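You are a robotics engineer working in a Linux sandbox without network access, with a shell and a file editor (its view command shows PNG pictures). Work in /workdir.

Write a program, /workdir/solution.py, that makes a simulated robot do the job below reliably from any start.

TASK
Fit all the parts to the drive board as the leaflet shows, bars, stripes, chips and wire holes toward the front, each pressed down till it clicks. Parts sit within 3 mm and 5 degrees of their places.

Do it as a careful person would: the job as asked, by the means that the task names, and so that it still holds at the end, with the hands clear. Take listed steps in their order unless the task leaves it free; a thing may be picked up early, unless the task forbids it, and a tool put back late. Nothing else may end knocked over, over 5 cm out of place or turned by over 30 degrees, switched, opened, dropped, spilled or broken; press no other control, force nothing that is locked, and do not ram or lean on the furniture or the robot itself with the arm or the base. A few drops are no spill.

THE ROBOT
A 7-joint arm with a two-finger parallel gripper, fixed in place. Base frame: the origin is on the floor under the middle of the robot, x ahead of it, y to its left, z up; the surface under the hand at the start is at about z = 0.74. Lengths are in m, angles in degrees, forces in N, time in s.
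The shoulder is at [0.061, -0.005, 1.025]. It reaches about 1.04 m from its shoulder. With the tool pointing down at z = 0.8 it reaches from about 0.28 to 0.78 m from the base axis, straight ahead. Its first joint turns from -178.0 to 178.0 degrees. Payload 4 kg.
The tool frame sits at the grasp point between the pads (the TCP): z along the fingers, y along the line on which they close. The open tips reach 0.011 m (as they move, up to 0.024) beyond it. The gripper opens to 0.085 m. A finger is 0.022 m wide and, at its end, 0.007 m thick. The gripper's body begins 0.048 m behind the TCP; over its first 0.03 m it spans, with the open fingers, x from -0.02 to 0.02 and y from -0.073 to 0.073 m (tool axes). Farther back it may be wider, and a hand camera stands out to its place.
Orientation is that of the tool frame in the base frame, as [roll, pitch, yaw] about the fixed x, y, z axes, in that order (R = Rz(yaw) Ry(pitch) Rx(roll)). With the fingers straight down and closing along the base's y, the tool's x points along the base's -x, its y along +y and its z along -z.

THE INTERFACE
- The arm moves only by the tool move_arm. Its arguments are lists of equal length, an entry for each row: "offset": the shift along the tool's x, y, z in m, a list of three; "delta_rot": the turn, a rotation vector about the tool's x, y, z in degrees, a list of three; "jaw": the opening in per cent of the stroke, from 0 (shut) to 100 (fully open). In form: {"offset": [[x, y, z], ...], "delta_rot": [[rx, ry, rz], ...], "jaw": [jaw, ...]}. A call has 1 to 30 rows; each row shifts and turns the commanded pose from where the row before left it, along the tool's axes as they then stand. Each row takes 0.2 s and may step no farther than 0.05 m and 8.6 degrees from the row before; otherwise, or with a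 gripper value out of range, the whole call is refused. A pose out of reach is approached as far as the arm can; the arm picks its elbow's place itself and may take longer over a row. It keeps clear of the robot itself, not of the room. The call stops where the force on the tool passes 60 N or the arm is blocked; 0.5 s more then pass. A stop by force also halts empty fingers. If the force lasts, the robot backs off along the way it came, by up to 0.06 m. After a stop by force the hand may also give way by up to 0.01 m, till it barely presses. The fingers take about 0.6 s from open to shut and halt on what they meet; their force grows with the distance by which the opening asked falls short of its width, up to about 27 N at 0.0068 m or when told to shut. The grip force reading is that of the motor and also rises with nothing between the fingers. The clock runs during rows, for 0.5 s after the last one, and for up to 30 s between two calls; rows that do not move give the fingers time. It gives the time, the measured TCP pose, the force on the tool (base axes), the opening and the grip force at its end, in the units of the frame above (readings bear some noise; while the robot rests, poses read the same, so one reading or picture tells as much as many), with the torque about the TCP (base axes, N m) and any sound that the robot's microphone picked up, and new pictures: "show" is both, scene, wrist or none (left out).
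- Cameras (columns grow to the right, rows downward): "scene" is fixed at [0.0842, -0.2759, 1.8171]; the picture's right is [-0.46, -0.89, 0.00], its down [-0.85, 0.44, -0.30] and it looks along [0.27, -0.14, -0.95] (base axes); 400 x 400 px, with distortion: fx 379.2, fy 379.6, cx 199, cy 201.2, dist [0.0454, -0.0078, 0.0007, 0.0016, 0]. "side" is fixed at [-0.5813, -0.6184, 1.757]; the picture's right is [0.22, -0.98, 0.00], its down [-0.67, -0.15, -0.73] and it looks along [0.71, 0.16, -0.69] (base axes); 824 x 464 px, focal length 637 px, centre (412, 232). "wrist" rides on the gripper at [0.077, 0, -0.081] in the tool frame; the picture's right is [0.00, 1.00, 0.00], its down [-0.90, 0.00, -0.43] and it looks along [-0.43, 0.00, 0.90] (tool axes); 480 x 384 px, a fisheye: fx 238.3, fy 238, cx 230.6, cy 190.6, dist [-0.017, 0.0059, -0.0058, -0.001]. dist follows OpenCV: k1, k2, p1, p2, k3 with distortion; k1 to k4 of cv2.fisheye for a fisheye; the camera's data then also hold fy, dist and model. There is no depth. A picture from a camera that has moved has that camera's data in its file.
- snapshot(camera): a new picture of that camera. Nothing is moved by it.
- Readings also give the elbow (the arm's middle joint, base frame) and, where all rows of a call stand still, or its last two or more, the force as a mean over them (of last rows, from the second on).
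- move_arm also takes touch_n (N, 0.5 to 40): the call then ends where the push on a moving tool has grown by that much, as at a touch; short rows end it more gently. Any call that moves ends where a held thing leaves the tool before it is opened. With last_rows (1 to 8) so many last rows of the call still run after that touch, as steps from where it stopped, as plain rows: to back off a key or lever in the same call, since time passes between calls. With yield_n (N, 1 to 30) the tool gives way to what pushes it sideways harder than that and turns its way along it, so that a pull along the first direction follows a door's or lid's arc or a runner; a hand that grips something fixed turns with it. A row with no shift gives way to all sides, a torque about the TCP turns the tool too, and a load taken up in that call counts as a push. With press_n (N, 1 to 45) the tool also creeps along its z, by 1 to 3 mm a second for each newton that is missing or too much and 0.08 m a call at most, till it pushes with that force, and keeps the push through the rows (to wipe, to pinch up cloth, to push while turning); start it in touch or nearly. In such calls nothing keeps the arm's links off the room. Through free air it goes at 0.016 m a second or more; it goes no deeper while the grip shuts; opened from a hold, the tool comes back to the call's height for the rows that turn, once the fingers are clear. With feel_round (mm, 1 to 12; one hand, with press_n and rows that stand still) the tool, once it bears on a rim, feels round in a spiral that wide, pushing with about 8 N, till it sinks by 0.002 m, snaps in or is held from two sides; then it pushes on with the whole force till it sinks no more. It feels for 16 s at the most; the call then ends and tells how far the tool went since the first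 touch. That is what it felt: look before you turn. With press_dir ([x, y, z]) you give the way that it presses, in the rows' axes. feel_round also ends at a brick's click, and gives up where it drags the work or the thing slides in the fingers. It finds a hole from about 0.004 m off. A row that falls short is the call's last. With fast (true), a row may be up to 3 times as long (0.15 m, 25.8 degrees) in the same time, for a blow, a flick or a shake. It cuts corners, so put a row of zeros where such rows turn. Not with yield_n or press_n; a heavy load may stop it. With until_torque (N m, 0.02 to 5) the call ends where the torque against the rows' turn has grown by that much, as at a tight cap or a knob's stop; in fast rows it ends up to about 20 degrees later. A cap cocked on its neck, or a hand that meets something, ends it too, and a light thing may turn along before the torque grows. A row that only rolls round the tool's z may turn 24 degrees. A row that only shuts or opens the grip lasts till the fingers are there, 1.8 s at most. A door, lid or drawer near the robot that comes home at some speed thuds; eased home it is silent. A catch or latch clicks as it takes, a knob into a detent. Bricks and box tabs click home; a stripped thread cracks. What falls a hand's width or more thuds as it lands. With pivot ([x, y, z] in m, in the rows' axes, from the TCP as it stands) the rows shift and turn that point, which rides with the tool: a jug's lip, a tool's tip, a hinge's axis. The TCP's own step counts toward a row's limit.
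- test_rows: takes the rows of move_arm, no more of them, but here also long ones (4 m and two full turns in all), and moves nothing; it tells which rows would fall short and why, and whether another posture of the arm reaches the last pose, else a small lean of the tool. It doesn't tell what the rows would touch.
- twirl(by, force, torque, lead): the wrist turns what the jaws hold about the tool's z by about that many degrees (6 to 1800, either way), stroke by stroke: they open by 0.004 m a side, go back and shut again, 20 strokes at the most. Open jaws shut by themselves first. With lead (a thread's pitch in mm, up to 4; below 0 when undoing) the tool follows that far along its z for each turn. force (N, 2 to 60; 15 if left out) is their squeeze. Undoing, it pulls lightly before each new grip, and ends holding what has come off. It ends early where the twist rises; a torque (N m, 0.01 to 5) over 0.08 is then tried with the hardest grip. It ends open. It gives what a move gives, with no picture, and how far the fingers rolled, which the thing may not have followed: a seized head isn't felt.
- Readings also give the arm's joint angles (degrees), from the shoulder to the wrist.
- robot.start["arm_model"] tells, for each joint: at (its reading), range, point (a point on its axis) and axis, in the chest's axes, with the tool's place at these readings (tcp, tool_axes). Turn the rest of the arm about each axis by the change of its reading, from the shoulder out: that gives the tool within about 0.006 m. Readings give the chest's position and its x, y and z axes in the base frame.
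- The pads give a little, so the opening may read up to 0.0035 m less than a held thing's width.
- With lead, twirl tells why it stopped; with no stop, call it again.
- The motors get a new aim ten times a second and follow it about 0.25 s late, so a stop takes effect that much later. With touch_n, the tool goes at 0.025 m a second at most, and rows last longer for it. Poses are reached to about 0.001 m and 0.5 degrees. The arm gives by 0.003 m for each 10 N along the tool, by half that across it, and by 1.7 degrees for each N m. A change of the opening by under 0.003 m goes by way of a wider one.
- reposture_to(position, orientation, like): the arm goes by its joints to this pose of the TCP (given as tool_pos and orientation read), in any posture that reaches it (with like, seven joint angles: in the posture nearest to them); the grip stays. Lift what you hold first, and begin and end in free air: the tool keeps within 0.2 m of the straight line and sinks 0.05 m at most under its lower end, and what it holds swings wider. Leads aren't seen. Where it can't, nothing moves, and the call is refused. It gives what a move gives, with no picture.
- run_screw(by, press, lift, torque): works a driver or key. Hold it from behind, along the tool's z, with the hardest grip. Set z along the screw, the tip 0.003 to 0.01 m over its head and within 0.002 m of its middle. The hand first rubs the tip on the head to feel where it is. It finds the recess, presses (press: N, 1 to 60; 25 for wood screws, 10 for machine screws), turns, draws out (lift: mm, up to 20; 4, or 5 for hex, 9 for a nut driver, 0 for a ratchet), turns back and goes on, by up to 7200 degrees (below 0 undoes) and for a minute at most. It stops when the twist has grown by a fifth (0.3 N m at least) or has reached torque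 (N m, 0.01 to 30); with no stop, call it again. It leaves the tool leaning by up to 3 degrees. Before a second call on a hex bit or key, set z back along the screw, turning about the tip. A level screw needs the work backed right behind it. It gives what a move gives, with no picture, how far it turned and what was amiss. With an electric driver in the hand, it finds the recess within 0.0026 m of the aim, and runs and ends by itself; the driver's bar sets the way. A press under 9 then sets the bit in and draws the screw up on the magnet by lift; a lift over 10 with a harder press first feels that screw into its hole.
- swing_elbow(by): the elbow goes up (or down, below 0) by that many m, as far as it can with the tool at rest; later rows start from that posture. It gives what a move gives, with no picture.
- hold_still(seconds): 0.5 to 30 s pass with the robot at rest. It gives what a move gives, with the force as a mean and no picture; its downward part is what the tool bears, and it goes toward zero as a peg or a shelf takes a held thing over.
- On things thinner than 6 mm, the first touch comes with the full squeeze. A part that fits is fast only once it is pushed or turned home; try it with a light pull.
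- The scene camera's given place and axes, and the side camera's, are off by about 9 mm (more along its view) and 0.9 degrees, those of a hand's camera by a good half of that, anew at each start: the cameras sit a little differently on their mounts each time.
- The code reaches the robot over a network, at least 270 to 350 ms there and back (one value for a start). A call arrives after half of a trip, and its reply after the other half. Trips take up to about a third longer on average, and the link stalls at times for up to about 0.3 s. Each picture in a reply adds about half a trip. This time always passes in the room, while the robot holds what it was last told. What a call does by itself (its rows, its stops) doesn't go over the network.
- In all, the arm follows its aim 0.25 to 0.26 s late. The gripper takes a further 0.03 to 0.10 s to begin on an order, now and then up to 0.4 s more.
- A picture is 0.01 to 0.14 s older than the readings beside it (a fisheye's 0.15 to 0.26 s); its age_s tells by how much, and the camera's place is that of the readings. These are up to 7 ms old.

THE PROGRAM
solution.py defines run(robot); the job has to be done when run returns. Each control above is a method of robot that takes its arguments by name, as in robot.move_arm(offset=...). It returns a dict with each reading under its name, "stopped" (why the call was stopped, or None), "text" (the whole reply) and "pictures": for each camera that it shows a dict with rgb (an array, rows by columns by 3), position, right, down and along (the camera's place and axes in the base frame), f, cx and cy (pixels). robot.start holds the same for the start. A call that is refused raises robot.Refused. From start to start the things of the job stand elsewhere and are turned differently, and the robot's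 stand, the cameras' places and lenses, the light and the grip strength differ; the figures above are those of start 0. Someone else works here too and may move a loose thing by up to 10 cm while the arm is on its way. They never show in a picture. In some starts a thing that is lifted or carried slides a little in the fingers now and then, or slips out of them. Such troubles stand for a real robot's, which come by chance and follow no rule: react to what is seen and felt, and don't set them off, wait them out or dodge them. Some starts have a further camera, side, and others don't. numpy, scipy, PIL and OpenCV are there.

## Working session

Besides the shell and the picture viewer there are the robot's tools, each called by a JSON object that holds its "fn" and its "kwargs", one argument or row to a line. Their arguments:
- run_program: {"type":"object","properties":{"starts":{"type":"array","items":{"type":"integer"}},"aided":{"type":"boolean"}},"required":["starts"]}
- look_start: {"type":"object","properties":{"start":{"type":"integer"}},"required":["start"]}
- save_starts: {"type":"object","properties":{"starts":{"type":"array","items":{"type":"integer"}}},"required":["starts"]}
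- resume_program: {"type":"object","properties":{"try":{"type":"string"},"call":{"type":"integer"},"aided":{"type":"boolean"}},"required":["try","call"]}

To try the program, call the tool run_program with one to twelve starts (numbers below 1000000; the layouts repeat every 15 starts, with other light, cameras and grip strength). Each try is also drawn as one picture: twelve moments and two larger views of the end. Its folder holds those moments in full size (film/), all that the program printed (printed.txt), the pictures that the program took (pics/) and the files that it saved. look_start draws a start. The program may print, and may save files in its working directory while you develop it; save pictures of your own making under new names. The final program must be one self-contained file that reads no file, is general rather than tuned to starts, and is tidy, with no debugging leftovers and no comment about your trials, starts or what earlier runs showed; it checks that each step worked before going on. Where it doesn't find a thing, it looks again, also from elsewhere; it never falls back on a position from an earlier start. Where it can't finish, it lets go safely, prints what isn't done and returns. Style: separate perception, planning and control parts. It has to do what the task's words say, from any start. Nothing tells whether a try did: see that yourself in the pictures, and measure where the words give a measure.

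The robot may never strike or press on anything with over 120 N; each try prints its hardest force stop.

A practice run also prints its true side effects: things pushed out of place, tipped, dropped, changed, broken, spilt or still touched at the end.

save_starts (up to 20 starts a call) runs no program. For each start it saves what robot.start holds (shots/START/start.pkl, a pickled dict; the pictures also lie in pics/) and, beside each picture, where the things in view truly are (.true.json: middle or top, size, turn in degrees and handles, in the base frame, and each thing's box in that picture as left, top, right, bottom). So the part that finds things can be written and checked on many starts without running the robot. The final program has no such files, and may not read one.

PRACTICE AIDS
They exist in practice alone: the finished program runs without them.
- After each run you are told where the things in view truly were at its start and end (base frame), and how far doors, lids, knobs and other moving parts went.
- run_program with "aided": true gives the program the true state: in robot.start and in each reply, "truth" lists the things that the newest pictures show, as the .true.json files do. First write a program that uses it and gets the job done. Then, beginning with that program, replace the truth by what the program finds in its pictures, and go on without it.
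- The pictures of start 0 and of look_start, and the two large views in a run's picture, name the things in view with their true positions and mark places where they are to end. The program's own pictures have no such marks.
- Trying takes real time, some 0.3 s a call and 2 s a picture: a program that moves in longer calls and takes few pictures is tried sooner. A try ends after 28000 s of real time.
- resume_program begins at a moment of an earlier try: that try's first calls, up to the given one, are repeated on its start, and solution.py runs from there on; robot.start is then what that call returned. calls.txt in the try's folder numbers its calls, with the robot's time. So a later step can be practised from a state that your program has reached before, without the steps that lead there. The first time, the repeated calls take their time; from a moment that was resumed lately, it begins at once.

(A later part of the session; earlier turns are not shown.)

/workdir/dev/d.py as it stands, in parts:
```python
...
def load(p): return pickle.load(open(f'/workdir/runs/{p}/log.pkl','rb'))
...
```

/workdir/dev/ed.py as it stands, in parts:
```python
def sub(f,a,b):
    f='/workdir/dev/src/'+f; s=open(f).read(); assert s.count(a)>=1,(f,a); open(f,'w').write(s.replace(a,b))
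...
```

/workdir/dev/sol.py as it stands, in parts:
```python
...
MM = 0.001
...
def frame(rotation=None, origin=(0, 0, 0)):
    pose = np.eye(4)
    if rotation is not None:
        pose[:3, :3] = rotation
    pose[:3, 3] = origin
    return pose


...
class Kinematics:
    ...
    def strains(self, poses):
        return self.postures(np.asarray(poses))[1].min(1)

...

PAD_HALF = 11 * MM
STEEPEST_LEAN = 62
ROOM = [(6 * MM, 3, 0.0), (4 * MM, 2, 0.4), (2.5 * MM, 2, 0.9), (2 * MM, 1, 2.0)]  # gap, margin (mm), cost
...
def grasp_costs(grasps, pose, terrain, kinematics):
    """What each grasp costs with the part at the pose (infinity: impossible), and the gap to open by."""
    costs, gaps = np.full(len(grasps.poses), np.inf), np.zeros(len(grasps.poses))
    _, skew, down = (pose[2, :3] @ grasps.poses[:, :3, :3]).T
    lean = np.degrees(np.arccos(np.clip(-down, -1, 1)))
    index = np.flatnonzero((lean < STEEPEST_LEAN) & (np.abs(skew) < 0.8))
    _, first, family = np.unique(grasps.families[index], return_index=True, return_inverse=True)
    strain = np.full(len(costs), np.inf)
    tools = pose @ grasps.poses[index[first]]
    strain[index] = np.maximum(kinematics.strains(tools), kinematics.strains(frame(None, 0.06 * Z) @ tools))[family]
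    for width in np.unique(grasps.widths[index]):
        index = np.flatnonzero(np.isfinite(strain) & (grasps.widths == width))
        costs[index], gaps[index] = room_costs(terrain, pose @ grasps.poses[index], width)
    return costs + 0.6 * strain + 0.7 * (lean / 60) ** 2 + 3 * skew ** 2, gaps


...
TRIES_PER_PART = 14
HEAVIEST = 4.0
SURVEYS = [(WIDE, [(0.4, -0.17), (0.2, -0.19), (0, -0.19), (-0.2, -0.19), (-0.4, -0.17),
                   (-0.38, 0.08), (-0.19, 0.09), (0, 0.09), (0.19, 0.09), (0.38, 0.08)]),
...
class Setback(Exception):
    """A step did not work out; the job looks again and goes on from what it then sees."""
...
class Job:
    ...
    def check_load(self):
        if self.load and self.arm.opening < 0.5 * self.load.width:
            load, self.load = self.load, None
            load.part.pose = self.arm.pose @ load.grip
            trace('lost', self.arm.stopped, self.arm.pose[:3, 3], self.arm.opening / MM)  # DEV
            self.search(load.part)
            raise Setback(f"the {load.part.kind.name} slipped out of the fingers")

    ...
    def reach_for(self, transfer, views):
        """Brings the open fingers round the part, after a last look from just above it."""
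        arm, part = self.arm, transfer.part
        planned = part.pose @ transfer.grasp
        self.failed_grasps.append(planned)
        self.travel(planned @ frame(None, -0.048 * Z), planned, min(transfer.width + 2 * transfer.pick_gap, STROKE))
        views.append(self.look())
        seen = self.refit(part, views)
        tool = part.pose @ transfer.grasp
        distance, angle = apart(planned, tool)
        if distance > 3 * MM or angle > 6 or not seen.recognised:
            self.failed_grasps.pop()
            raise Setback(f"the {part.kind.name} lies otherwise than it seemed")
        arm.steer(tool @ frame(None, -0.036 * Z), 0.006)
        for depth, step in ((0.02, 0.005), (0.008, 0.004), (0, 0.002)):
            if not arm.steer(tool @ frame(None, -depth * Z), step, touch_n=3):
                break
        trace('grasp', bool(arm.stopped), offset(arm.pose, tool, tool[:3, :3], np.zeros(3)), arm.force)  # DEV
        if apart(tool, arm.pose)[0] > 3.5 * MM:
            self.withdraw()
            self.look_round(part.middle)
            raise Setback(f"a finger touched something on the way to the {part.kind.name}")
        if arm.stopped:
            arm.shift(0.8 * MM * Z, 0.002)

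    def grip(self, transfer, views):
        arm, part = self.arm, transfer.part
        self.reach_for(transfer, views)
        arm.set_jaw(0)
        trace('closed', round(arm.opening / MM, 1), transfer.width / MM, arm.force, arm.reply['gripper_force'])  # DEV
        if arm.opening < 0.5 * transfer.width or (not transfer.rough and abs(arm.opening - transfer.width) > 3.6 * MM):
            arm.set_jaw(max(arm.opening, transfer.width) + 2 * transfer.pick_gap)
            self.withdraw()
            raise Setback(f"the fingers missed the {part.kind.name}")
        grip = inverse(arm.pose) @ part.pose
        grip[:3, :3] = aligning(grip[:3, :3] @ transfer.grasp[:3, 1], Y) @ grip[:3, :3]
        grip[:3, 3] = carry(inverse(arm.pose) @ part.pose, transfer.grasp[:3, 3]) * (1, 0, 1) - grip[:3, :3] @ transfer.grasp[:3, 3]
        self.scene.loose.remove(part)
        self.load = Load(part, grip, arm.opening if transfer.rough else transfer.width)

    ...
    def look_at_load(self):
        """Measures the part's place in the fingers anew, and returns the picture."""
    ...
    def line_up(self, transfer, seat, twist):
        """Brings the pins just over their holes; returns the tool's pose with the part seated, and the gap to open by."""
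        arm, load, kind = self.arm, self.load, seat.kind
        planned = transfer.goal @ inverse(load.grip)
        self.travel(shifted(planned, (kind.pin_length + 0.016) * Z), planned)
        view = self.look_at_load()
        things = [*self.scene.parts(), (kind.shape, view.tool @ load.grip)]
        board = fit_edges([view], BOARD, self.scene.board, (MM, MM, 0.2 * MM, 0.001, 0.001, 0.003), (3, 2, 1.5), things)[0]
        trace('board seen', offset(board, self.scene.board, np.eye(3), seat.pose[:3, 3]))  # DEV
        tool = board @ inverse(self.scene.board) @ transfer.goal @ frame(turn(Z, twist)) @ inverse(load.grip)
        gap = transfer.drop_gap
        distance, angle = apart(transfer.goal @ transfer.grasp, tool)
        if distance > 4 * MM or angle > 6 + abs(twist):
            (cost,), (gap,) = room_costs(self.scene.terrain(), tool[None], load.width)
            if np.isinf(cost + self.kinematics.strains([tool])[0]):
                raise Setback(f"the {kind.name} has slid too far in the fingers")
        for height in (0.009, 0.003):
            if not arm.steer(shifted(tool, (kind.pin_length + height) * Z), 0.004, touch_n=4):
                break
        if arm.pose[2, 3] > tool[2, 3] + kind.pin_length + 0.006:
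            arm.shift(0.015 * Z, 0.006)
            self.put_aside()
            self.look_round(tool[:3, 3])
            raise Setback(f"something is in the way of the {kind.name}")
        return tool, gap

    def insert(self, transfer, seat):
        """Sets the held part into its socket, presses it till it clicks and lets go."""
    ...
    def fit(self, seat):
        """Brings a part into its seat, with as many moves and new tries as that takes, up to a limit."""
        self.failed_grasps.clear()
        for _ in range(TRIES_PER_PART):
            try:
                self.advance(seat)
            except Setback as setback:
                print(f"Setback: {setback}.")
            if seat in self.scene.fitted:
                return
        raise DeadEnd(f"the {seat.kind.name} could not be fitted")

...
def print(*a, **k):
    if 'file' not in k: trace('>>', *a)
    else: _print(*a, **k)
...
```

```bash
cd /workdir; cat dev/src/00_head.py dev/src/80_arm.py dev/src/60_kinematics.py dev/src/55_scene.py; cat dev/p1.py
```

```text
"""Fits the nineteen parts of the drive board in the order of its leaflet.

The file has five sections: geometry, the catalogue of things, perception,
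planning and control. Poses are 4 x 4 matrices in the base frame, lengths are
in metres (in the catalogue in millimetres) and angles are in degrees.
"""
import contextlib
import dataclasses
import functools
import itertools
import re
from dataclasses import dataclass, field

import cv2
import numpy as np
from scipy import ndimage
from scipy.spatial import ConvexHull
from scipy.spatial.transform import Rotation

cv2.setNumThreads(1)



# =============================================================================
# Control: the arm
# =============================================================================

class Arm:
    """The robot's controls in terms of poses in the base frame.

    The aim is the commanded pose, and the bias is the twist by which the tool has lately come to rest off it.
    """

    def __init__(self, robot):
        self.robot = robot
        self.kinematics = Kinematics(robot.start)
        self.jaw = STROKE
        self.clicked, self.pops = False, []
        self.note(robot.start)
        self.aim, self.bias = self.pose, np.zeros(6)

    def note(self, reply):
        self.reply = reply
        self.pose = frame(Rotation.from_euler("xyz", reply["orientation"], degrees=True).as_matrix(),
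                          reply["tool_pos"])
        self.joints = np.array(reply["joint angles"])
        self.opening = max(reply["grip_width"], 0.0)
        self.force = np.array(reply.get("mean force", reply["force"]))
        self.stopped = reply["stopped"]
        sounds = " ".join(line for line in reply["text"].splitlines() if line.startswith("heard"))
        for sound in re.findall("snap|click|pop", sounds):
            self.clicked = sound != "pop"
            if not self.clicked:
                self.pops.append(self.pose[:3, 3])
        if sounds: trace('sound', sounds)  # DEV

    def settle(self, aim, trust=1.0):
        """Takes a pose for the commanded one, and learns from how far the tool rests off it."""
        miss = np.r_[(self.pose - aim)[:3, 3], np.radians(rotvec(self.pose[:3, :3] @ aim[:3, :3].T))]
        self.aim, self.bias = aim, trust * miss + (1 - trust) * self.bias

    def near(self, pose):
        distance, angle = apart(pose, self.pose)
        return distance < 0.01 and angle < 5

    def rows(self, path, step, swing=8.0):
        """Rows that lead the commanded pose through the poses of the path."""
        offsets, rotations, pose = [], [], self.aim
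        for goal in path:
            distance, angle = apart(pose, goal)
            count = int(max(distance / step, angle / swing)) + 1
            for following in [between(pose, goal, (row + 1) / count) for row in range(count)]:
                change = inverse(pose) @ following
                offsets.append(change[:3, 3].tolist())
                rotations.append(rotvec(change[:3, :3]).tolist())
                pose = following
        return offsets, rotations

    def send(self, offsets, rotations, **options):
        """Runs rows; False if the arm was stopped or fell short."""
        for first in range(0, len(offsets), 30):
            chunk = slice(first, first + 30)
            self.note(self.robot.move_arm(offset=offsets[chunk], delta_rot=rotations[chunk],
                                          jaw=[100 * self.jaw / STROKE] * len(offsets[chunk]), **options))
            if self.stopped or "out of reach" in self.reply["text"]:
                return False
        return True

    def rest(self, rows, **options):
        still = [[0, 0, 0]] * rows
        if not self.send(still, still, **options):
            self.settle(self.pose)

    def move(self, *path, step=0.04, **options):
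        """Moves through the poses; False if the arm was stopped or didn't get there."""
        start, goal = self.aim, path[-1]
        if self.send(*self.rows(path, step), **options):
            if not self.near(goal):
                self.rest(3)
                trace('lag', offset(self.pose, goal, np.eye(3), np.zeros(3)), self.joints)  # DEV
            if self.near(goal):
                self.settle(goal, np.clip(apart(start, goal)[0] / 0.03, 0.6, 1))
            else:
                self.settle(self.pose)
            return True
        if "row's line" in self.reply["text"]:
            line = (goal - start)[:3, 3]
            share = (self.pose - start)[:3, 3] @ line / (line @ line + 1e-12)
            self.settle(between(start, goal, np.clip(share, 0, 1)))
        else:
            self.settle(self.pose)
        return not self.stopped and self.near(goal)

    def steer(self, goal, step, **options):
        """A short straight move that allows for the bias."""
        return self.move(nudged(goal, -self.bias, goal[:3, 3]), step=step, **options)

    def shift(self, by, step, **options):
        return self.move(shifted(self.aim, by), step=step, **options)

    def press(self, newtons, **options):
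        """Pushes straight down with a force."""
        self.rest(3, press_n=newtons, press_dir=(-self.aim[2, :3]).tolist(), **options)
        self.settle(self.pose)

    def press_till_click(self, newtons):
        """Pushes down, and gives way to the side load that makes a part bind."""
        for _ in range(4):
            if not self.clicked:
                self.press(newtons)
            trace('press', self.pose[:3, 3] / MM, self.force, self.clicked)  # DEV
            aside = self.force * (1, 1, 0)
            if self.clicked or np.linalg.norm(aside) < 1.5:
                break
            self.shift(aside * 0.22 * MM, 0.002)

    def relax(self):
        """Backs off till the tool barely presses."""
        for _ in range(4):
            self.rest(2)
            if self.force[2] < 2.0:
                break
            self.shift(self.force * (0.15, 0.15, 0.42) * MM, 0.004)
            self.settle(self.pose)

    def raise_elbow(self):
        self.note(self.robot.swing_elbow(by=0.3))

    def can_follow(self, path):
        offsets, rotations = self.rows(path[:-3:1 + len(path) // 24] + path[-3:], step=1.0, swing=90.0)
        try:
            reply = self.robot.test_rows(offset=offsets, delta_rot=rotations, jaw=[100] * len(offsets))
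        except self.robot.Refused:
            return False
        self.tested = reply["text"]  # DEV
        return "would fall short" not in reply

    def set_jaw(self, opening):
        self.jaw = float(np.clip(opening, 0, STROKE))
        self.rest(3)

    def swing(self, pose, like):
        """Goes to the pose by the joints; False if that was refused or stopped."""
        angles = Rotation.from_matrix(pose[:3, :3]).as_euler("xyz", degrees=True)
        try:
            self.note(self.robot.reposture_to(position=pose[:3, 3].tolist(), orientation=angles.tolist(),
                                              like=like.tolist()))
        except self.robot.Refused:
            trace('swing refused', self.joints, like)  # DEV
            return False
        self.settle(self.pose if self.stopped else pose)
        return not self.stopped

    def pictures(self, cameras):
        """New pictures, taken at rest."""
        self.rest(1, show=cameras)
        return self.reply["pictures"]

    def look(self):
        return View(self.pictures("wrist")["wrist"], self.pose, self.opening)


# =============================================================================
# Planning: the arm's postures
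# =============================================================================

DOWN = np.diag([-1.0, 1.0, -1.0]) @ turn(Z, 180)


def pointing_down(camera_heading, pitch=0.0):
    """The tool with its camera toward a heading; a pitch swings the fingers that way too."""
    return turn(Z, camera_heading) @ turn(Y, -pitch) @ DOWN


class Kinematics:
    """The arm seen as a shoulder, an elbow and a wrist, which is good to a few degrees."""

    SWIVELS = np.radians(np.arange(-60, 61, 10))

    def __init__(self, start):
        model = start["arm_model"]
        points = np.array(model["point"])
        self.shoulder = np.add(start["chest position"], (*points[0, :2], points[1, 2]))
        self.upper, self.fore, self.hand = np.linalg.norm(np.diff([*points[1::2], model["tcp"]], axis=0), axis=1)
        self.low, self.high = np.array(model["range"]).T

    def chain(self, joints):
        """The elbows, the wrists and the tool poses for rows of joint angles."""
        q = np.atleast_2d(joints).T
        upper = turns(Z, q[0]) @ turns(Y, q[1])
        fore = upper @ turns(Z, -q[2]) @ turns(Y, q[3])
        hand = fore @ turns(Z, -q[4]) @ turns(Y, q[5]) @ turns(Z, 180 - q[6])
        elbows = self.shoulder + self.upper * upper[:, :, 2]
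        wrists = elbows + self.fore * fore[:, :, 2]
        return elbows, wrists, [frame(axes, wrist + self.hand * axes[:, 2]) for axes, wrist in zip(hand, wrists)]

    def postures(self, poses):
        """For each pose, sets of joint angles that reach it, and how awkward each is (infinity: unusable)."""
        line = (poses[:, :3, 3] - self.hand * poses[:, :3, 2] - self.shoulder)[:, None]
        distance = np.linalg.norm(line, axis=-1, keepdims=True)
        along = np.clip((self.upper ** 2 - self.fore ** 2 + distance ** 2) / (2 * distance), -self.upper, self.upper)
        side = unit(np.cross(Z, line))
        out = np.cos(self.SWIVELS)[:, None] * np.cross(unit(line), side) + np.sin(self.SWIVELS)[:, None] * side
        elbow = along * unit(line) + np.sqrt(self.upper ** 2 - along ** 2) * out
        sign = np.where(np.sum(elbow[..., :2] * line[..., :2], -1) < 0, -1, 1)
        q1 = np.degrees(np.arctan2(sign * elbow[..., 1], sign * elbow[..., 0]))
        q2 = sign * np.degrees(np.arccos(np.clip(elbow[..., 2] / self.upper, -1, 1)))
        upper = turns(Z, q1) @ turns(Y, q2)
        x, y, z = np.einsum("nsij,nsi->jns", upper, unit(line - elbow))
        q3, q4 = -np.degrees(np.arctan2(y, x)), np.degrees(np.arccos(np.clip(z, -1, 1)))
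        wrist = (upper @ turns(Z, -q3) @ turns(Y, q4)).swapaxes(2, 3) @ poses[:, None, :3, :3] @ turn(Z, 180)
        q5 = -np.degrees(np.arctan2(wrist[..., 1, 2], wrist[..., 0, 2]))
        q6 = np.degrees(np.arccos(np.clip(wrist[..., 2, 2], -1, 1)))
        q7 = -np.degrees(np.arctan2(wrist[..., 2, 1], -wrist[..., 2, 0]))
        joints = np.concatenate([np.stack([q1, q2, q3, q4, q5 + flip, q6 * (1 - flip / 90), q7 + flip], -1)
                                 for flip in (0, 180)], 1)
        joints = (joints + 180) % 360 - 180
        room = np.minimum(joints - self.low - (12, 5, 12, 14, 12, 3, 10), self.high - joints - (12, 5, 12, 8, 12, 3, 10))
        strain = np.sum(1.5 * np.exp(-room / 7), -1) + 1.5 * np.exp(-(joints[..., 5] / 18) ** 2)
        strain += np.tile(self.SWIVELS, 2) ** 2 + (joints[..., 2] / 120) ** 2 + (joints[..., 4] / 150) ** 2
        return joints, np.where((room.min(-1) > 0) & (np.hypot(line[..., 0], line[..., 1]) > 0.17), strain, np.inf)

    def strains(self, poses):
        return self.postures(np.asarray(poses))[1].min(1)

    def posture(self, pose, near):
        """The easiest posture for the pose, with some weight on staying near another."""
        joints, strain = (each[0] for each in self.postures(pose[None]))
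        return joints[np.argmin(strain + np.abs(joints - near).sum(1) / 1500)]

    @staticmethod
    def twisted(joints):
        """Whether the wrist or the shoulder is bent the wrong way round."""
        return abs(joints[4]) > 110 or abs(joints[2]) > 110

    def twist(self, start, end):
        """How far the tool turns about its own axis when the joints go straight from start to end."""
        poses = self.chain(np.linspace(start, end, 16))[2]
        return sum(rotvec(a[:3, :3].T @ b[:3, :3])[2] for a, b in zip(poses, poses[1:]))

    def arc(self, start, end, twist, inward=0.0):
        """Close poses on a way round the shoulder, bent inward, with the roll of the tool nearest to twist."""
        axis = np.cross(start[:3, 2], end[:3, 2])
        tilt = angle_between(start[:3, 2], end[:3, 2])
        roll = rotvec((turn(axis, tilt) @ start[:3, :3]).T @ end[:3, :3])[2]
        roll += 360 * round((twist - roll) / 360)
        ends = [pose[:3, 3] - self.shoulder for pose in (start, end)]
        polar = [(np.hypot(*place[:2]), heading(place), place[2]) for place in ends]
        count = 2 * int(max((apart(start, end)[0] + 2 * inward) / 0.034, np.hypot(roll, tilt) / 7.8)) + 2
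        poses = []
        for share in np.linspace(0, 1, count + 1):
            radius, around, height = np.add(polar[0], share * np.subtract(polar[1], polar[0]))
            poses.append(frame(turn(axis, share * tilt) @ start[:3, :3] @ turn(Z, share * roll),
                               self.shoulder + turn(Z, around) @ (radius - inward * np.sin(np.pi * share), 0, height)))
        return np.array(poses)

    def aloft(self, pose):
        """The pose moved to where the arm has room to swing."""
        wrist = pose[:3, 3] - self.hand * pose[:3, 2] - self.shoulder
        radius = np.hypot(*wrist[:2])
        place = pose[:3, 3] + wrist * (1, 1, 0) * (np.clip(radius, 0.33, 0.42) / radius - 1)
        return frame(pose[:3, :3], (*place[:2], BENCH + 0.27))

    def turning_poses(self, goal, start):
        """Poses aloft in which the arm may change its posture on the way to a goal."""
        poses = [goal]
        for pose, pitch in itertools.product((goal, start), (20, 50, 0)):
            poses.append(frame(pointing_down(heading(pose[:3, 3] - self.shoulder), pitch), pose[:3, 3]))
        return [self.aloft(pose) for pose in poses]


@dataclass
class Scene:
    """What is known to be where."""
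    board: np.ndarray
    trays: dict = field(default_factory=dict)
    tall: list = field(default_factory=list)
    bare: np.ndarray = None
    loose: list = field(default_factory=list)
    fitted: list = field(default_factory=list)
    ground: Terrain = None

    def __post_init__(self):
        if self.ground is None:
            guesses = [(UNCHARTED, self.board)]
            self.ground = Terrain(self.board).adding(self.furniture + guesses)

    @property
    def furniture(self):
        return [(BOARD, self.board), *[(TRAYS[side], pose) for side, pose in self.trays.items()], *self.tall]

    def parts(self, without=()):
        return ([(seat.kind.shape, self.board @ seat.pose) for seat in self.fitted]
                + [(part.kind.shape, part.pose) for part in self.loose if part not in without])

    def things(self, without=()):
        return self.furniture + self.parts(without)

    def terrain(self, without=()):
        return self.ground.adding(self.parts(without))

    def empty_seats(self):
        return [seat for seat in LEAFLET_ORDER if seat not in self.fitted]

    def loose_of(self, kind):
        return [part for part in self.loose if part.kind is kind]

    def unseen(self):
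        """The kind of each part that is neither fitted nor known to lie anywhere."""
        kinds = [seat.kind for seat in self.empty_seats()]
        for part in self.loose:
            kinds.remove(part.kind)
        return kinds

    def avoid(self, point):
        """Takes the bench round a point for not bare."""
        self.bare &= np.linalg.norm((carry(self.board, plane_grid(*MAP_HALF, MAP_CELL)) - point)[..., :2], axis=-1) > 0.06

    def map_furniture(self, views):
        for view in views:
            balance(view, self.board, self.furniture)
        self.trays, self.tall = locate_trays(views, self.board), locate_tall_things(views, self.board)
        for view in views:
            balance(view, self.board, self.furniture)
        self.ground = Terrain(self.board).adding(self.furniture)
        bench = material_map(views, self.board, "bench", 0).max(0).filled(0) > 0.5
        self.bare = ndimage.binary_erosion(ndimage.binary_closing(bench, iterations=8), iterations=12)
from d import *
from multiprocessing import Pool
def lean(T): return angle_between(T[:3,2],-Z)*(1 if T[2,0]>0 else -1)
def one(i):
    sc,K,V=scene_of(i); out=[]; t00=time.time(); moves=0
    for seat in LEAFLET_ORDER:
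        cands=[p for p in sc.loose if p.kind is seat.kind]
        if not cands: sc.fitted.append(seat); continue
        t=min((Planner(sc,K,p,seat).best() for p in cands),key=lambda t:t.cost); p=t.part
        at=np.round(carry(inverse(sc.board),p.middle)*1000).astype(int); tilt=angle_between(p.pose[:3,2],Z)
        s='%s t%.0f %s'%(seat.kind.name[:9],tilt,at[:2])
        n=0; c0=t.cost
        while np.isfinite(t.cost) and n<4:
            s+=' [%s %.0f>%.0f c%.1f]'%('R%.0f'%(t.width*1000) if t.rough else 'xyz'[np.abs(t.grasp[:3,1]).argmax()],lean(p.pose@t.grasp),lean(t.goal@t.grasp),t.cost); n+=1
            if t.final: break
            p.pose=t.goal; t=Planner(sc,K,p,seat).best()
        if not np.isfinite(t.cost): s+=' NONE'
        if n>2 or c0>9.5 or len(sys.argv)>1: out.append(s)
        sc.loose.remove(p); sc.fitted.append(seat); moves+=n
    print(i,'%.0fs'%(time.time()-t00),moves,'\n   '.join(out),flush=True)
if __name__=='__main__':
    t0=time.time()
    print([(k.name[:6],len(firm_grasps(k).poses)) for k in KINDS.values()],time.time()-t0)
    if len(sys.argv)>1: one(int(sys.argv[1]))
    else: Pool(2).map(one,range(15),1)
```

```bash
cd /workdir; grep -hE "lost" runs/022_*/trace.txt | cut -c1-220; grep -hE ">>" runs/022_*/trace.txt | sed -E 's/^[^>]*>>//' | sed -E 's/the [a-z0-9 -]+ (slipped|lies|is not|has|was|does)/X \1/' | sort | uniq -c | sort -rn; cat dev/devlib.py; grep -hE "closed" runs/022_*/trace.txt | awk '{ if ($3<2.2) print }' | head -30 | cut -c1-120
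```

```text
1019.3 c548 v83 lost None [ 0.1 -0.5  0.8] 15.8
1167.8 c628 v96 lost stopped in row 9: the held thing left the tool; the commanded pose is now the measured one [ 0.4 -0.2  0.8] 0.0
 384.6 c212 v35 lost stopped in row 16: the held thing left the tool; the commanded pose is now the measured one [ 0.4 -0.1  0.8] 0.3
 943.8 c523 v82 lost stopped in row 11: the held thing left the tool; the commanded pose is now the measured one [0.5 0.1 0.8] 0.3
1805.4 c993 v154 lost stopped in row 1: the held thing left the tool; the commanded pose is now the measured one [0.6 0.4 0.8] 0.0
 492.7 c266 v41 lost stopped in row 14: the held thing left the tool; the commanded pose is now the measured one [ 0.1 -0.3  0.8] 0.0
      6  Setback: X slipped out of the fingers.
      3  Setback: the arm finds no way to its goal.
      2  Setback: the fingers missed the orange fuse.
      1  Setback: the fingers missed the 4-way connector.
      1  Setback: X was.
      1  Setback: X was stuck.
      1  Setback: X lies otherwise than it seemed.
      1  Setback: X has slid too far in the fingers.
      1  Setback: X has not clicked.
      1  Setback: X does not go into its socket.


# ---- dev only ----
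import pickle, time, os, json
np.set_printoptions(suppress=True, linewidth=200, precision=1)
KEPT = []
JOB = None
def trace(*a):
    t = JOB.arm.reply['t'] if JOB else 0
    with open('trace.txt', 'a') as f: print('%6.1f c%d v%d' % (t, CALLS[0], len(KEPT) - 1), *[round(x, 2) if isinstance(x, float) else x for x in a], file=f)
def keep(view):
    if JOB is None: return
    d = dict(view.__dict__); d['rgb'] = view.rgb.astype(np.uint8)
    d['scene'] = scene_state(JOB); KEPT.append(0)
    os.makedirs('views', exist_ok=True); pickle.dump(d, open('views/%03d.pkl' % (len(KEPT) - 1), 'wb'))
def scene_state(job):
    s = job.scene
    return dict(board=s.board, trays=s.trays, tall=[(None if sh is LEAFLET else sh.solids[0].corners, p) for sh, p in s.tall],
                loose=[(p.kind.name, p.pose) for p in s.loose], fitted=[LEAFLET_ORDER.index(x) for x in s.fitted],
                load=job.load and (job.load.part.kind.name, job.load.grip, job.load.width))
def offset(a, b, axes, about):
    return '%s%s' % ((carry(a, about) - carry(b, about)) @ axes / MM, rotvec(a[:3, :3] @ b[:3, :3].T) @ axes)
def describe(s, part, scene):
    if s is None: return None
    return 'at %s tilt %.0f%s col %.2f edge %.2f top %.0f front %.0f moved %s' % (np.round(carry(inverse(scene.board), s.middle) / MM), angle_between(s.pose[:3, 2], Z),
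        ' flat' * s.flat, s.colour, s.edges, s.sure_of_top, s.sure_of_front, offset(s.pose, part.pose, np.eye(3), s.kind.shape.middle))
def describe_transfer(t):
    lean = lambda T: angle_between(T[:3, 2], -Z) * (1 if T[2, 0] > 0 else -1)
    return '%s %s w%.0f lean %.0f>%.0f gaps %.1f %.1f cost %.1f %s' % (t.part.kind.name, 'rough' if t.rough else 'xyz'[np.abs(t.grasp[:3, 1]).argmax()], t.width / MM,
        lean(t.part.pose @ t.grasp), lean(t.goal @ t.grasp), t.pick_gap / MM, t.drop_gap / MM, t.cost, 'FINAL' * int(t.final))
USUAL = ('t', 'tool_pos', 'orientation', 'force', 'wrist_torque', 'grip_width', 'gripper_force', 'joint angles', 'elbow', 'chest position', 'chest axes', 'mean force')
def extra(reply): return [l for l in reply['text'].splitlines() if l.split(':')[0] not in USUAL and not l.startswith('stopped in')]
CALLS = [0]
class Counted:
    def __init__(s, r): s.r = r; s.start = r.start; s.Refused = r.Refused
    def __getattr__(s, n):
        def call(**k):
            CALLS[0] += 1
            try: reply = getattr(s.r, n)(**k)
            except s.Refused as e:
                with open('replies.txt', 'a') as f: print(CALLS[0], n, 'REFUSED', e, file=f)
                raise
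            with open('replies.txt', 'a') as f: print(CALLS[0], n, {a: (b if a not in ('offset', 'delta_rot', 'jaw') else len(b)) for a, b in k.items()}, ' | '.join(l for l in reply['text'].splitlines() if not l.startswith(('chest', 'elbow', 'joints allow'))), file=f)
            return reply
        return call
_print = print
def print(*a, **k):
    if 'file' not in k: trace('>>', *a)
    else: _print(*a, **k)
def save_state(job, name):
    pickle.dump(dict(scene_state(job), bare=job.scene.bare, mount=job.mount, camera=job.camera, gain=job.gain, calls=CALLS[0], start={k: v for k, v in job.robot.start.items()},
                     aim=job.arm.aim, jaw=job.arm.jaw), open(name, 'wb'))
def make_scene(d):
    kinds = {s.kind.name: s.kind for s in LEAFLET_ORDER}
    tall = [(LEAFLET if c is None else Shape([Solid(c[:len(c) // 2, :2] / MM, 0, 330, 'clutter')]), p) for c, p in d['tall']]
    s = Scene(d['board'], d['trays'], tall, d.get('bare'), [Sighting(kinds[n], p, 0, 1, 1) for n, p in d['loose']], [LEAFLET_ORDER[i] for i in d['fitted']])
    s.ground = Terrain(s.board).adding(s.furniture)
    return s
def resumed(robot, run, state, view=None):
    global JOB
    S = pickle.load(open('/workdir/runs/%s/state%02d.pkl' % (run, state), 'rb'))
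    c = Counted(robot); now = dict(robot.start); c.start = dict(S['start'])
    JOB = job = Job(c)
    job.arm.note(now); job.arm.aim = job.arm.pose; job.arm.jaw = min(job.arm.opening, STROKE)
    if view is not None: S.update(pickle.load(open('/workdir/runs/%s/views/%03d.pkl' % (run, view), 'rb'))['scene'])
    job.scene, job.mount, job.camera, job.gain = make_scene(S), S['mount'], S['camera'], S['gain']
    return job
```

```bash
cd /workdir; grep -hE " (closed|lifted) " runs/022_*/trace.txt | awk '{ if ($5<6) print }' | cut -c1-100 | sort -k4,4 -k5,5n | awk '{print $4,$5,$6}' | uniq -c | head -40; cat dev/src/20_catalogue.py | sed -n 1,228p
```

```text
      1 closed 0.0 22.0
      1 closed 0.2 15.0
      1 closed 0.3 28.0
      3 closed 1.3 2.0
      3 closed 1.4 2.0
      4 closed 1.5 2.0
      2 closed 1.6 2.0
      4 closed 1.7 2.0
      2 closed 1.8 2.0
      2 closed 1.9 2.0
      1 lifted 1.3 [-0.
      1 lifted 1.3 [0.2
      1 lifted 1.3 [
      1 lifted 1.4 [
      1 lifted 1.4 [-0.2
      1 lifted 1.4 [-0.3
      1 lifted 1.5 [
      1 lifted 1.5 [-0.
      2 lifted 1.5 [
      2 lifted 1.6 [-0.2
      1 lifted 1.7 [-0.
      2 lifted 1.7 [
      1 lifted 1.7 [-0.2
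      2 lifted 1.8 [
      1 lifted 1.9 [
      1 lifted 1.9 [-0.2


# =============================================================================
# Catalogue: the parts, the board, the leaflet's order and the hand
# =============================================================================
# A part's origin is the middle of its body's underside, its front is -y and
# its pins point along -z. The board's origin is on the bench under its middle.

BENCH = 0.74
FRONT = (0, -1, 0)
RIB_PITCH = 6.56


def on_top(x, y, level, material, at=(0, 0)):
    return box(x, y, (level - 0.05, level + 0.05), material, at, mark=Z)


def on_front(x, level, z, material, at=0):
    return box(x, (level - 0.05, level + 0.05), z, material, (at, 0), mark=-Y)


@dataclass(eq=False)
class Kind:
    """A kind of part.

    Its first solid is its body, which looks alike in so many turns about z. Its face is the side that shows
    which way it points, and that is beyond doubt from a certain lead in evidence on. A reversible part also
    clicks in the wrong way round.
    """
    name: str
    solids: list
    symmetric: bool = False
    alike: int = 2
    spacing: float = 1.5
    lid: str = None
    face: tuple = (0, 0, 1)
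    lead: float = 300
    reversible: bool = False

    def __post_init__(self):
        self.shape = Shape(self.solids, self.spacing)
        self.pin_length, self.height = -self.shape.low[2], self.shape.high[2]
        self.material = self.solids[0].material
        self.ribbed = self.material == "ribs"
        self.hub = self.shape.middle if self.ribbed else self.solids[0].centre

    def twins(self, pose):
        """The poses in which the body fills the same room, or its ribs fall on each other."""
        yaws = np.arange(0, 180 if self.symmetric else 360, 360 / self.alike)
        rolls, shifts = ((0, 90, 180, 270), (0, -RIB_PITCH, RIB_PITCH)) if self.ribbed else ((0, 180), (0,))
        rotations = [turn(X, roll) @ turn(Z, yaw) for roll in rolls for yaw in yaws]
        return [pose @ frame(rotation, self.hub - rotation @ self.hub + shift * MM * X)
                for shift in shifts for rotation in rotations]

    def rests(self):
        """The ways in which it can rest on a level: the direction that is up, and the tilt that tips it."""
        hull = ConvexHull(self.shape.corners)
        rests = []
        for plane in np.unique(hull.equations.round(5), axis=0):
            foot = self.shape.corners[np.abs(self.shape.corners @ plane[:3] + plane[3]) < 0.05 * MM]
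            outline = ((foot - self.hub) @ aligning(plane[:3], Z).T)[:, :2] / MM
            inside = cv2.pointPolygonTest(cv2.convexHull(np.float32(outline)), (0, 0), True) * MM
            if inside > 0:
                rests.append((-unit(plane[:3]), heading((-(self.hub @ plane[:3] + plane[3]), inside))))
        return rests


ALONG_X, ALONG_Y, ROUND = (4, 0.8), (0.8, 4), (1.6, 1.6)
FILM_PINS = [((x, 0), ROUND) for x in (-12, 12)]
FUSE_PINS = [((x, 0), (8, 1)) for x in (-8, 8)]
RELAY_PINS = [((-6, -5.5), ALONG_X), ((6, -5.5), ALONG_X), ((-6, 5.5), ALONG_X), ((6, 5.5), ALONG_Y)]
INDUCTOR_PINS = [((x, y), ROUND) for x in (-11, 11) for y in (-6, 6)]
MODULE_PINS = [((x, y), ALONG_X if y < 0 else ALONG_Y) for x in (-12, 12) for y in (-6, 6)]
CAN_PINS = [((-5, 0), ALONG_Y), ((5, 0), ALONG_X)]
TRANSFORMER_PINS = [(at, ROUND) for at in ((-15, -12), (15, -12), (-9, 12), (9, 12))]


def pins(layout, length=7):
    return [box(*size, (-length, 0), "metal", at) for at, size in layout]


def fuse(colour):
    return Kind(f"{colour} fuse", [box(28.2, 8.2, (0, 22), colour), *pins(FUSE_PINS, 11)], symmetric=True)


def connector(ways):
    solids = [box(7.62 * ways + 1.8, 15, (0, 16), "green"), box(7.62 * ways - 3, 6.8, (-8, 0), "green")]
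    for x in 7.62 * (np.arange(ways) - (ways - 1) / 2):
        solids += [on_front(4.5, -7.5, (4, 9.8), "black", x), on_top(3, 3, 16, "white", (x, 0))]
    return Kind(f"{ways}-way connector", solids, face=FRONT, reversible=True)


def card(colour, material):
    solids = [box(40, 1.6, (3.5, 40), material), box(40, 7, (0, 3.5), "black"), box(36, 1.6, (-7, 0), "metal"),
              box((-14, 2), (-2.6, -0.8), (8.7, 24.5), "black"), box((5.6, 16.4), (-3.6, -0.8), (11.5, 16.5), "mirror")]
    return Kind(f"{colour} card", solids, face=FRONT, lead=700, reversible=True)


def round_capacitor():
    stripe = Solid([(-5.3, -11.25), (-1.8, -12.3), (1.8, -12.3), (5.3, -11.25), (4, -8.9), (-4, -8.9)], 5, 40.2, "white")
    score = np.array([(-7.2, -0.55), (7.2, -0.55), (7.2, 0.55), (-7.2, 0.55)])
    cross = [Solid(score @ turn(Z, angle)[:2, :2], 40.3, 40.4, "black", mark=Z) for angle in (45, 135)]
    solids = [rod(12.3, (0, 40.1), "brown"), rod(9.7, (40.1, 40.3), "metal", mark=Z), stripe, *cross, *pins(CAN_PINS)]
    return Kind("round capacitor", solids, alike=36, lid="metal", face=FRONT)


def heat_sink():
    fins = RIB_PITCH * np.arange(-3, 4)
    solids = [box(1.7, 29, (4, 23), "ribs", (x, 0)) for x in fins[1:-1]]
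    solids += [box(1.7, 29, (-5, 23), "mirror", (x, 0)) for x in fins[::6]]
    solids += [box(37.6, 1.6, (-5, 0), "mirror", (0, y)) for y in (-13.7, 13.7)]
    solids += [box(37.6, 29, (0, 4), "mirror"), on_top(37.6, 28, 4, "ribs")]
    for x in fins:
        solids += [on_top(1.7, 29, 23, "crest", (x, 0)), on_front(1.7, -14.5, (4, 23), "crest", x),
                   box(1.7, (14.45, 14.55), (4, 23), "crest", (x, 0), mark=Y)]
    return Kind("heat sink", solids, symmetric=True, spacing=2.5, lead=6000)


FILM = Kind("film capacitor", [box(32, 15, (0, 24), "yellow"), *pins(FILM_PINS)], symmetric=True)
RELAY = Kind("relay", [box(22, 22, (0, 24), "black"), on_top(19, 19, 24, "print"),
                       on_top(18, 3, 24.05, "white", (0, -7.6)), *pins(RELAY_PINS)], alike=4)
INDUCTOR = Kind("ring inductor", [rod(14.2, 11, "copper", (17.3, 0), axis=1), box(32, 20, (0, 3), "black"),
                                  *pins(INDUCTOR_PINS)], symmetric=True)
MODULE = Kind("power module", [box(36, 24, (0, 18), "beige"), on_top(30, 3, 18, "black", (0, -8.5)),
                               *pins(MODULE_PINS)])
CAN = round_capacitor()
TRANSFORMER = Kind("transformer", [box(43.4, 37.2, (0, 23.2), "navy"), box(31.7, 25.7, (23.2, 31.2), "navy"),
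                                   on_top(31.7, 25.7, 31.2, "label"), on_top(26, 3, 31.25, "black", (0, -9)),
                                   *pins(TRANSFORMER_PINS)])


@dataclass(eq=False)
class Seat:
    """Where the leaflet puts a part, with the size and colour of the socket under it."""
    kind: Kind
    at: tuple
    socket: tuple = None
    material: str = "white"
    holes: list = ()

    @property
    def pose(self):
        return frame(None, np.multiply(self.at, MM))

    def solids(self):
        if self.socket is None:
            return []
        place, top = self.at[:2], self.at[2]
        holes = [on_top(*np.add(size, 1), top, "black", np.add(place, at)) for at, size in self.holes]
        return [box(*self.socket, (26.4, top), self.material, place), *holes]


LEAFLET_ORDER = [
    *[Seat(FILM, (x, 0, 33.8), (34.4, 17.4), "white", FILM_PINS) for x in (18, 62)],
    *[Seat(fuse(colour), (x, -54, 37.7), (33, 12.8), "black", FUSE_PINS)
      for colour, x in (("red", 18), ("blue", 60), ("orange", 102))],
    *[Seat(connector(ways), (x, -54, 34.7), (7.62 * ways + 3.4, 14.9), "green", [((0, 0), (7.62 * ways - 4.5, 6.6))])
      for ways, x in ((3, -110), (2, -72), (4, -30))],
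    *[Seat(RELAY, (x, -4, 33.8), (24.4, 24.4), "white", RELAY_PINS) for x in (-108, -68, -28)],
    Seat(card("red", "maroon"), (108, 12, 33.8), (41.6, 8.9), "black"),
    Seat(card("purple", "purple"), (108, -19, 33.8), (41.6, 8.9), "black"),
    Seat(INDUCTOR, (-44, 52, 33.8), (34.4, 22.4), "white", INDUCTOR_PINS),
    Seat(MODULE, (102, 55, 33.8), (36.4, 24.4), "white", MODULE_PINS),
    Seat(heat_sink(), (102, 55, 51.8)),
    *[Seat(CAN, (x, 52, 33.8), (26.4, 26.4), "white", CAN_PINS) for x in (5, 48)],
    Seat(TRANSFORMER, (-102, 50, 33.8), (44.4, 38.4), "white", TRANSFORMER_PINS),
]

BOARD = Shape([box(316, 190, (0, 8.2), "metal"), box(267, 160, (8.2, 26.4), "laminate"),
               box((133.4, 150), 161, (8.2, 27), "metal"), box((-150, -133.4), 161, (8.2, 27), "metal"),
               *[solid for seat in LEAFLET_ORDER for solid in seat.solids()]], spacing=2.5)

TRAY_TOP, POCKET_DEPTH = 18, 11
TRAY_POCKETS = {
    "left": [(-60, 62.3, 15.6, 5.4), (0, 62.3, 29.4, 17.4), (60, 62.3, 25.1, 15.1), (-60, 0, 27.4, 3.4),
             (0, 0, 39, 3.4), (60, 0, 17.4, 16.4), (-60, -62.1, 17.4, 16.4), (0, -62.1, 25.6, 3.2),
             (60, -62.1, 28.9, 8.4)],
    "right": [(50.2, 58.5, 33.4, 27.4), (-60, 18.3, 39, 3.4), (0, 18.3, 15.6, 5.4), (-60, -27.8, 25.6, 3.2),
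              (0, -27.8, 17.4, 16.4), (60, -27.8, 27.4, 3.4), (-60, -74, 13.7, 8.4), (0, -74, 25.6, 3.2),
              (60, -74, 21.4, 8.4)],
}
TRAYS = {side: Shape([box(179.6, 195.6, (0, TRAY_TOP), "foam"),
                      *[on_top(x, y, TRAY_TOP, "black", at) for *at, x, y in pockets]], spacing=3)
         for side, pockets in TRAY_POCKETS.items()}

LEAFLET = Shape([Solid([(0, 0), (200, 0), (146, 262)], -212, 212, "clutter", axis=0)], spacing=6)
UNCHARTED = Shape([box(1300, 840, (0, 60), "clutter"),
                   Solid([(150, 0), (420, 0), (420, 330), (320, 330)], -650, 650, "clutter", axis=0)])


STROKE = 0.085
WRIST = Shape([Solid([(-85, 39), (-130, 39), (-130, 110), (-96, 100), (-78, 78)], -22, 22, "black", axis=1),
               box((-70, 0), 90, (-190, -140), "white"), rod(48, (-360, -150), "white", sides=12)], spacing=20)


def finger_reach(opening):
    """How far the finger tips stand beyond the TCP."""
    return -0.033 + np.sqrt(0.0575 ** 2 - (opening / 2 - 0.0055) ** 2)


def link(start, end, thickness, width):
    """A bar of the hand between two points (y, z), as wide as given along x."""
    along = unit(np.subtract(end, start)) * thickness / 2
    side = np.array([-along[1], along[0]])
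    start, end = start - along, end + along
    return Solid([start - side, end - side, end + side, start + side], *span(width), "black", axis=0)


@functools.lru_cache(256)
def hand_shape(opening):
    """The gripper in the tool frame; the two pads come first."""
    half, tip = opening / 2 / MM, finger_reach(opening) / MM
    joint = np.array([half + 7.7, tip - 44.5])
    elbow = joint + (18, -6.5)
    swing = np.arctan2(joint[0] - 13.2, joint[1] + 77.5) - np.arctan2(37, 44) + np.arctan2(31.5, -4.1)
    crank = (30.6, -83.5) + 31.8 * np.array([np.sin(swing), np.cos(swing)])
    solids = [box(22, sorted((side * half, side * (half + 7.5))), (tip - 38, tip), "black") for side in (-1, 1)]
    rib = np.array([(7, -40), (15, -40), (12, -10), (7, -7.5)]) + (half, tip)
    root = np.array([13.2, -77.5])
    for mirror in ((-1, 1), (1, 1)):
        solids += [Solid((rib * mirror)[::mirror[0]], -7, 7, "black", axis=0),
                   link(joint * mirror, elbow * mirror, 12, 27),
                   link(root * mirror, joint * mirror, 12, 28),
                   link(root * mirror, (0.33 * root + 0.67 * joint) * mirror, 13, 39),
                   link(crank * mirror, elbow * mirror, 13, 27)]
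    solids += [box(64, 85, (-100, -59), "black"), rod(39, (-150, -70), "black", sides=12)]
    return Shape(solids)
```

```bash
cd /workdir; cat > /tmp/e1.py <<'EOF'
import sys; sys.path.insert(0,'dev')
from ed import *
sub('85_job.py','HEAVIEST = 4.0\n','HEAVIEST = 4.0  # newtons; a greater load means that the part is caught on something\nTHINNEST, WIDTH_TOLERANCE = 0.8 * MM, 3.6 * MM\n')
sub('85_job.py','if self.load and self.arm.opening < 0.5 * self.load.width:','if self.load and self.arm.opening < THINNEST:')
sub('85_job.py','''        if arm.opening < 0.5 * transfer.width or (not transfer.rough and abs(arm.opening - transfer.width) > 3.6 * MM):
''','''        misfit = not transfer.rough and abs(arm.opening - transfer.width) > WIDTH_TOLERANCE
        if misfit or arm.opening < max(0.4 * transfer.width, THINNEST):
''')
sub('85_job.py','''        view = self.look_at_load()
        things = [*self''','''        view = self.look_at_load()
        if abs(arm.opening - load.width) > WIDTH_TOLERANCE:
            raise Setback(f"the {kind.name} has turned in the fingers")
        things = [*self''')
sub('85_job.py','''            except Setback as setback:
                print(f"Setback: {setback}.")''','''            except (Setback, self.robot.Refused) as setback:
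                print(f"Setback: {setback}.")''')
sub('70_grasps.py','''    strain[index] = np.maximum(kinematics.strains(tools), kinematics.strains(frame(None, 0.06 * Z) @ tools))[family]
''','''    on_the_way = tools, frame(None, 0.06 * Z) @ tools, frame(None, 0.04 * Z) @ tools @ frame(None, -STANDOFF * Z)
    strain[index] = np.max([kinematics.strains(each) for each in on_the_way], 0)[family]
''')
sub('70_grasps.py','PAD_HALF = 11 * MM\n','PAD_HALF, STANDOFF = 11 * MM, 48 * MM\n')
sub('85_job.py','planned @ frame(None, -0.048 * Z)','planned @ frame(None, -STANDOFF * Z)')
EOF
cp dev/sol.py /tmp/sol_roundB.py
export OMP_NUM_THREADS=1; (cd dev; python3 p1.py > /tmp/p1_before.txt 2>&1); python3 /tmp/e1.py; sh dev/build.sh; (cd dev; python3 p1.py > /tmp/p1_after.txt 2>&1); diff <(sed -E 's/ [0-9]+s / /' /tmp/p1_before.txt | sort) <(sed -E 's/ [0-9]+s / /' /tmp/p1_after.txt | sort) | cut -c1-170 | head -70; grep -c NONE /tmp/p1_before.txt /tmp/p1_after.txt
```

```text
1,7c1,13
<    blue fuse t90 [ -73 -143] [x -0>0 c9.6] [x -45>45 c5.6]
<    blue fuse t90 [-405   63] [x -7>-7 c9.8] [x -45>45 c5.7]
<    orange fu t101 [ 115 -102] [x 4>-8 c9.9] [x 60>-30 c5.5]
<    orange fu t90 [194 139] [x 8>8 c9.8] [x -45>45 c5.7]
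<    orange fu t90 [321 206] [x 30>30 c11.0] [x -45>45 c5.4]
<    orange fu t93 [-11 -99] [R23 -0>-24 c13.5] [x 60>-30 c5.6]
<    red fuse t86 [167 -29] [R23 -15>-36 c12.9] [x 60>-30 c4.2]
---
>    blue fuse t90 [ -73 -143] [x -0>0 c9.9] [x 60>-30 c5.9]
>    blue fuse t90 [-322  246] [R35 -30>-30 c14.9] [x 53>-38 c5.8]
>    blue fuse t90 [-405   63] [x -7>-7 c10.2] [x 60>-30 c5.9]
>    orange fu t101 [ 115 -102] [x 4>-8 c10.3] [x 60>-30 c5.9]
>    orange fu t90 [ 170 -164] [x 0>0 c9.8] [x 52>-38 c5.8]
>    orange fu t90 [ 362 -160] [x 0>-0 c9.8] [x 60>-30 c5.9]
>    orange fu t90 [158  96] [x 8>8 c9.8] [x 53>-38 c5.8]
>    orange fu t90 [194 139] [x 8>8 c10.0] [x 60>-30 c6.0]
>    orange fu t90 [321 206] [x 30>30 c11.4] [x 60>-30 c5.8]
>    orange fu t90 [327 133] [R22 -30>-30 c14.7] [x 53>-38 c5.9]
>    orange fu t90 [436  -3] [x 0>-0 c10.1] [x 60>-30 c6.2]
>    orange fu t93 [-11 -99] [R23 -0>-24 c13.9] [x 60>-30 c6.0]
>    red fuse t86 [167 -29] [R23 -15>-36 c13.3] [x 60>-30 c4.8]
12,14c18,20
< 0 23 orange fu t90 [327 133] [R22 -30>-30 c14.1] [x -45>45 c5.4]
< 1 22 blue fuse t90 [-424 -175] [x -0>-0 c9.5] [x -45>45 c5.6]
< 10 21 
---
> 0 23 blue fuse t90 [-203 -143] [x 0>-0 c9.7] [x 60>-30 c5.8]
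> 1 22 blue fuse t90 [-424 -175] [x -0>-0 c9.8] [x 60>-30 c5.9]
> 10 22 red fuse t90 [179  57] [x -0>0 c9.7] [x 60>-30 c4.5]
16,19c22,25
< 12 27 
< 13 23 film capa t90 [ 216 -110] [x 0>0 c10.1] [x 60>-30 c4.7]
< 14 24 blue fuse t104 [-150   98] [x 33>45 c12.5] [x 60>-30 c5.5]
< 2 26 red fuse t90 [327 132] [R23 -30>-30 c12.7] [x 60>-30 c4.2]
---
> 12 27 orange fu t90 [  35 -161] [x -8>-8 c9.6] [x 60>-30 c5.5]
> 13 24 film capa t90 [ 216 -110] [x 0>0 c10.4] [x 60>-30 c5.0]
> 14 25 blue fuse t104 [-150   98] [x 33>45 c13.2] [x 60>-30 c5.9]
> 2 27 red fuse t90 [327 132] [R23 -30>-30 c13.2] [x 60>-30 c4.7]
21,27c27,33
< 4 25 blue fuse t90 [-322  246] [R35 -30>-30 c14.5] [x -45>45 c5.4]
< 5 25 film capa t83 [180   7] [R42 0>11 c12.6] [x -45>45 c4.9]
< 6 25 blue fuse t90 [-329  234] [R35 45>45 c14.7] [x -45>45 c5.7]
< 7 25 orange fu t90 [ 281 -232] [x -15>-15 c9.8] [x 52>-38 c5.4]
< 8 24 blue fuse t90 [-434  213] [R23 60>60 c15.9] [x -45>45 c5.7]
< 9 23 blue fuse t90 [-289  143] [x 15>15 c10.2] [x 60>-30 c5.6]
< [('film c', 19076), ('red fu', 16484), ('blue f', 16484), ('orange', 16484), ('3-way ', 16296), ('2-way ', 14948), ('4-way ', 16764), ('relay', 19480), ('red ca', 9184)
---
> 4 25 red fuse t90 [105 136] [R33 15>15 c12.0] [x 60>-30 c4.6]
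> 5 25 film capa t83 [180   7] [R42 -0>-11 c12.8] [x 60>-30 c5.1]
> 6 25 blue fuse t90 [-329  234] [R35 45>45 c15.1] [x 60>-30 c6.0]
> 7 25 orange fu t90 [ 281 -232] [x -15>-15 c9.8] [x 60>-30 c5.5]
> 8 24 blue fuse t90 [-434  213] [R23 60>60 c16.3] [x 60>-30 c6.2]
> 9 25 blue fuse t90 [-289  143] [x 15>15 c10.7] [x 60>-30 c6.1]
> [('film c', 19076), ('red fu', 16484), ('blue f', 16484), ('orange', 16484), ('3-way ', 16296), ('2-way ', 14948), ('4-way ', 16764), ('relay', 19480), ('red ca', 9184)
/tmp/p1_before.txt:2
/tmp/p1_after.txt:2
```

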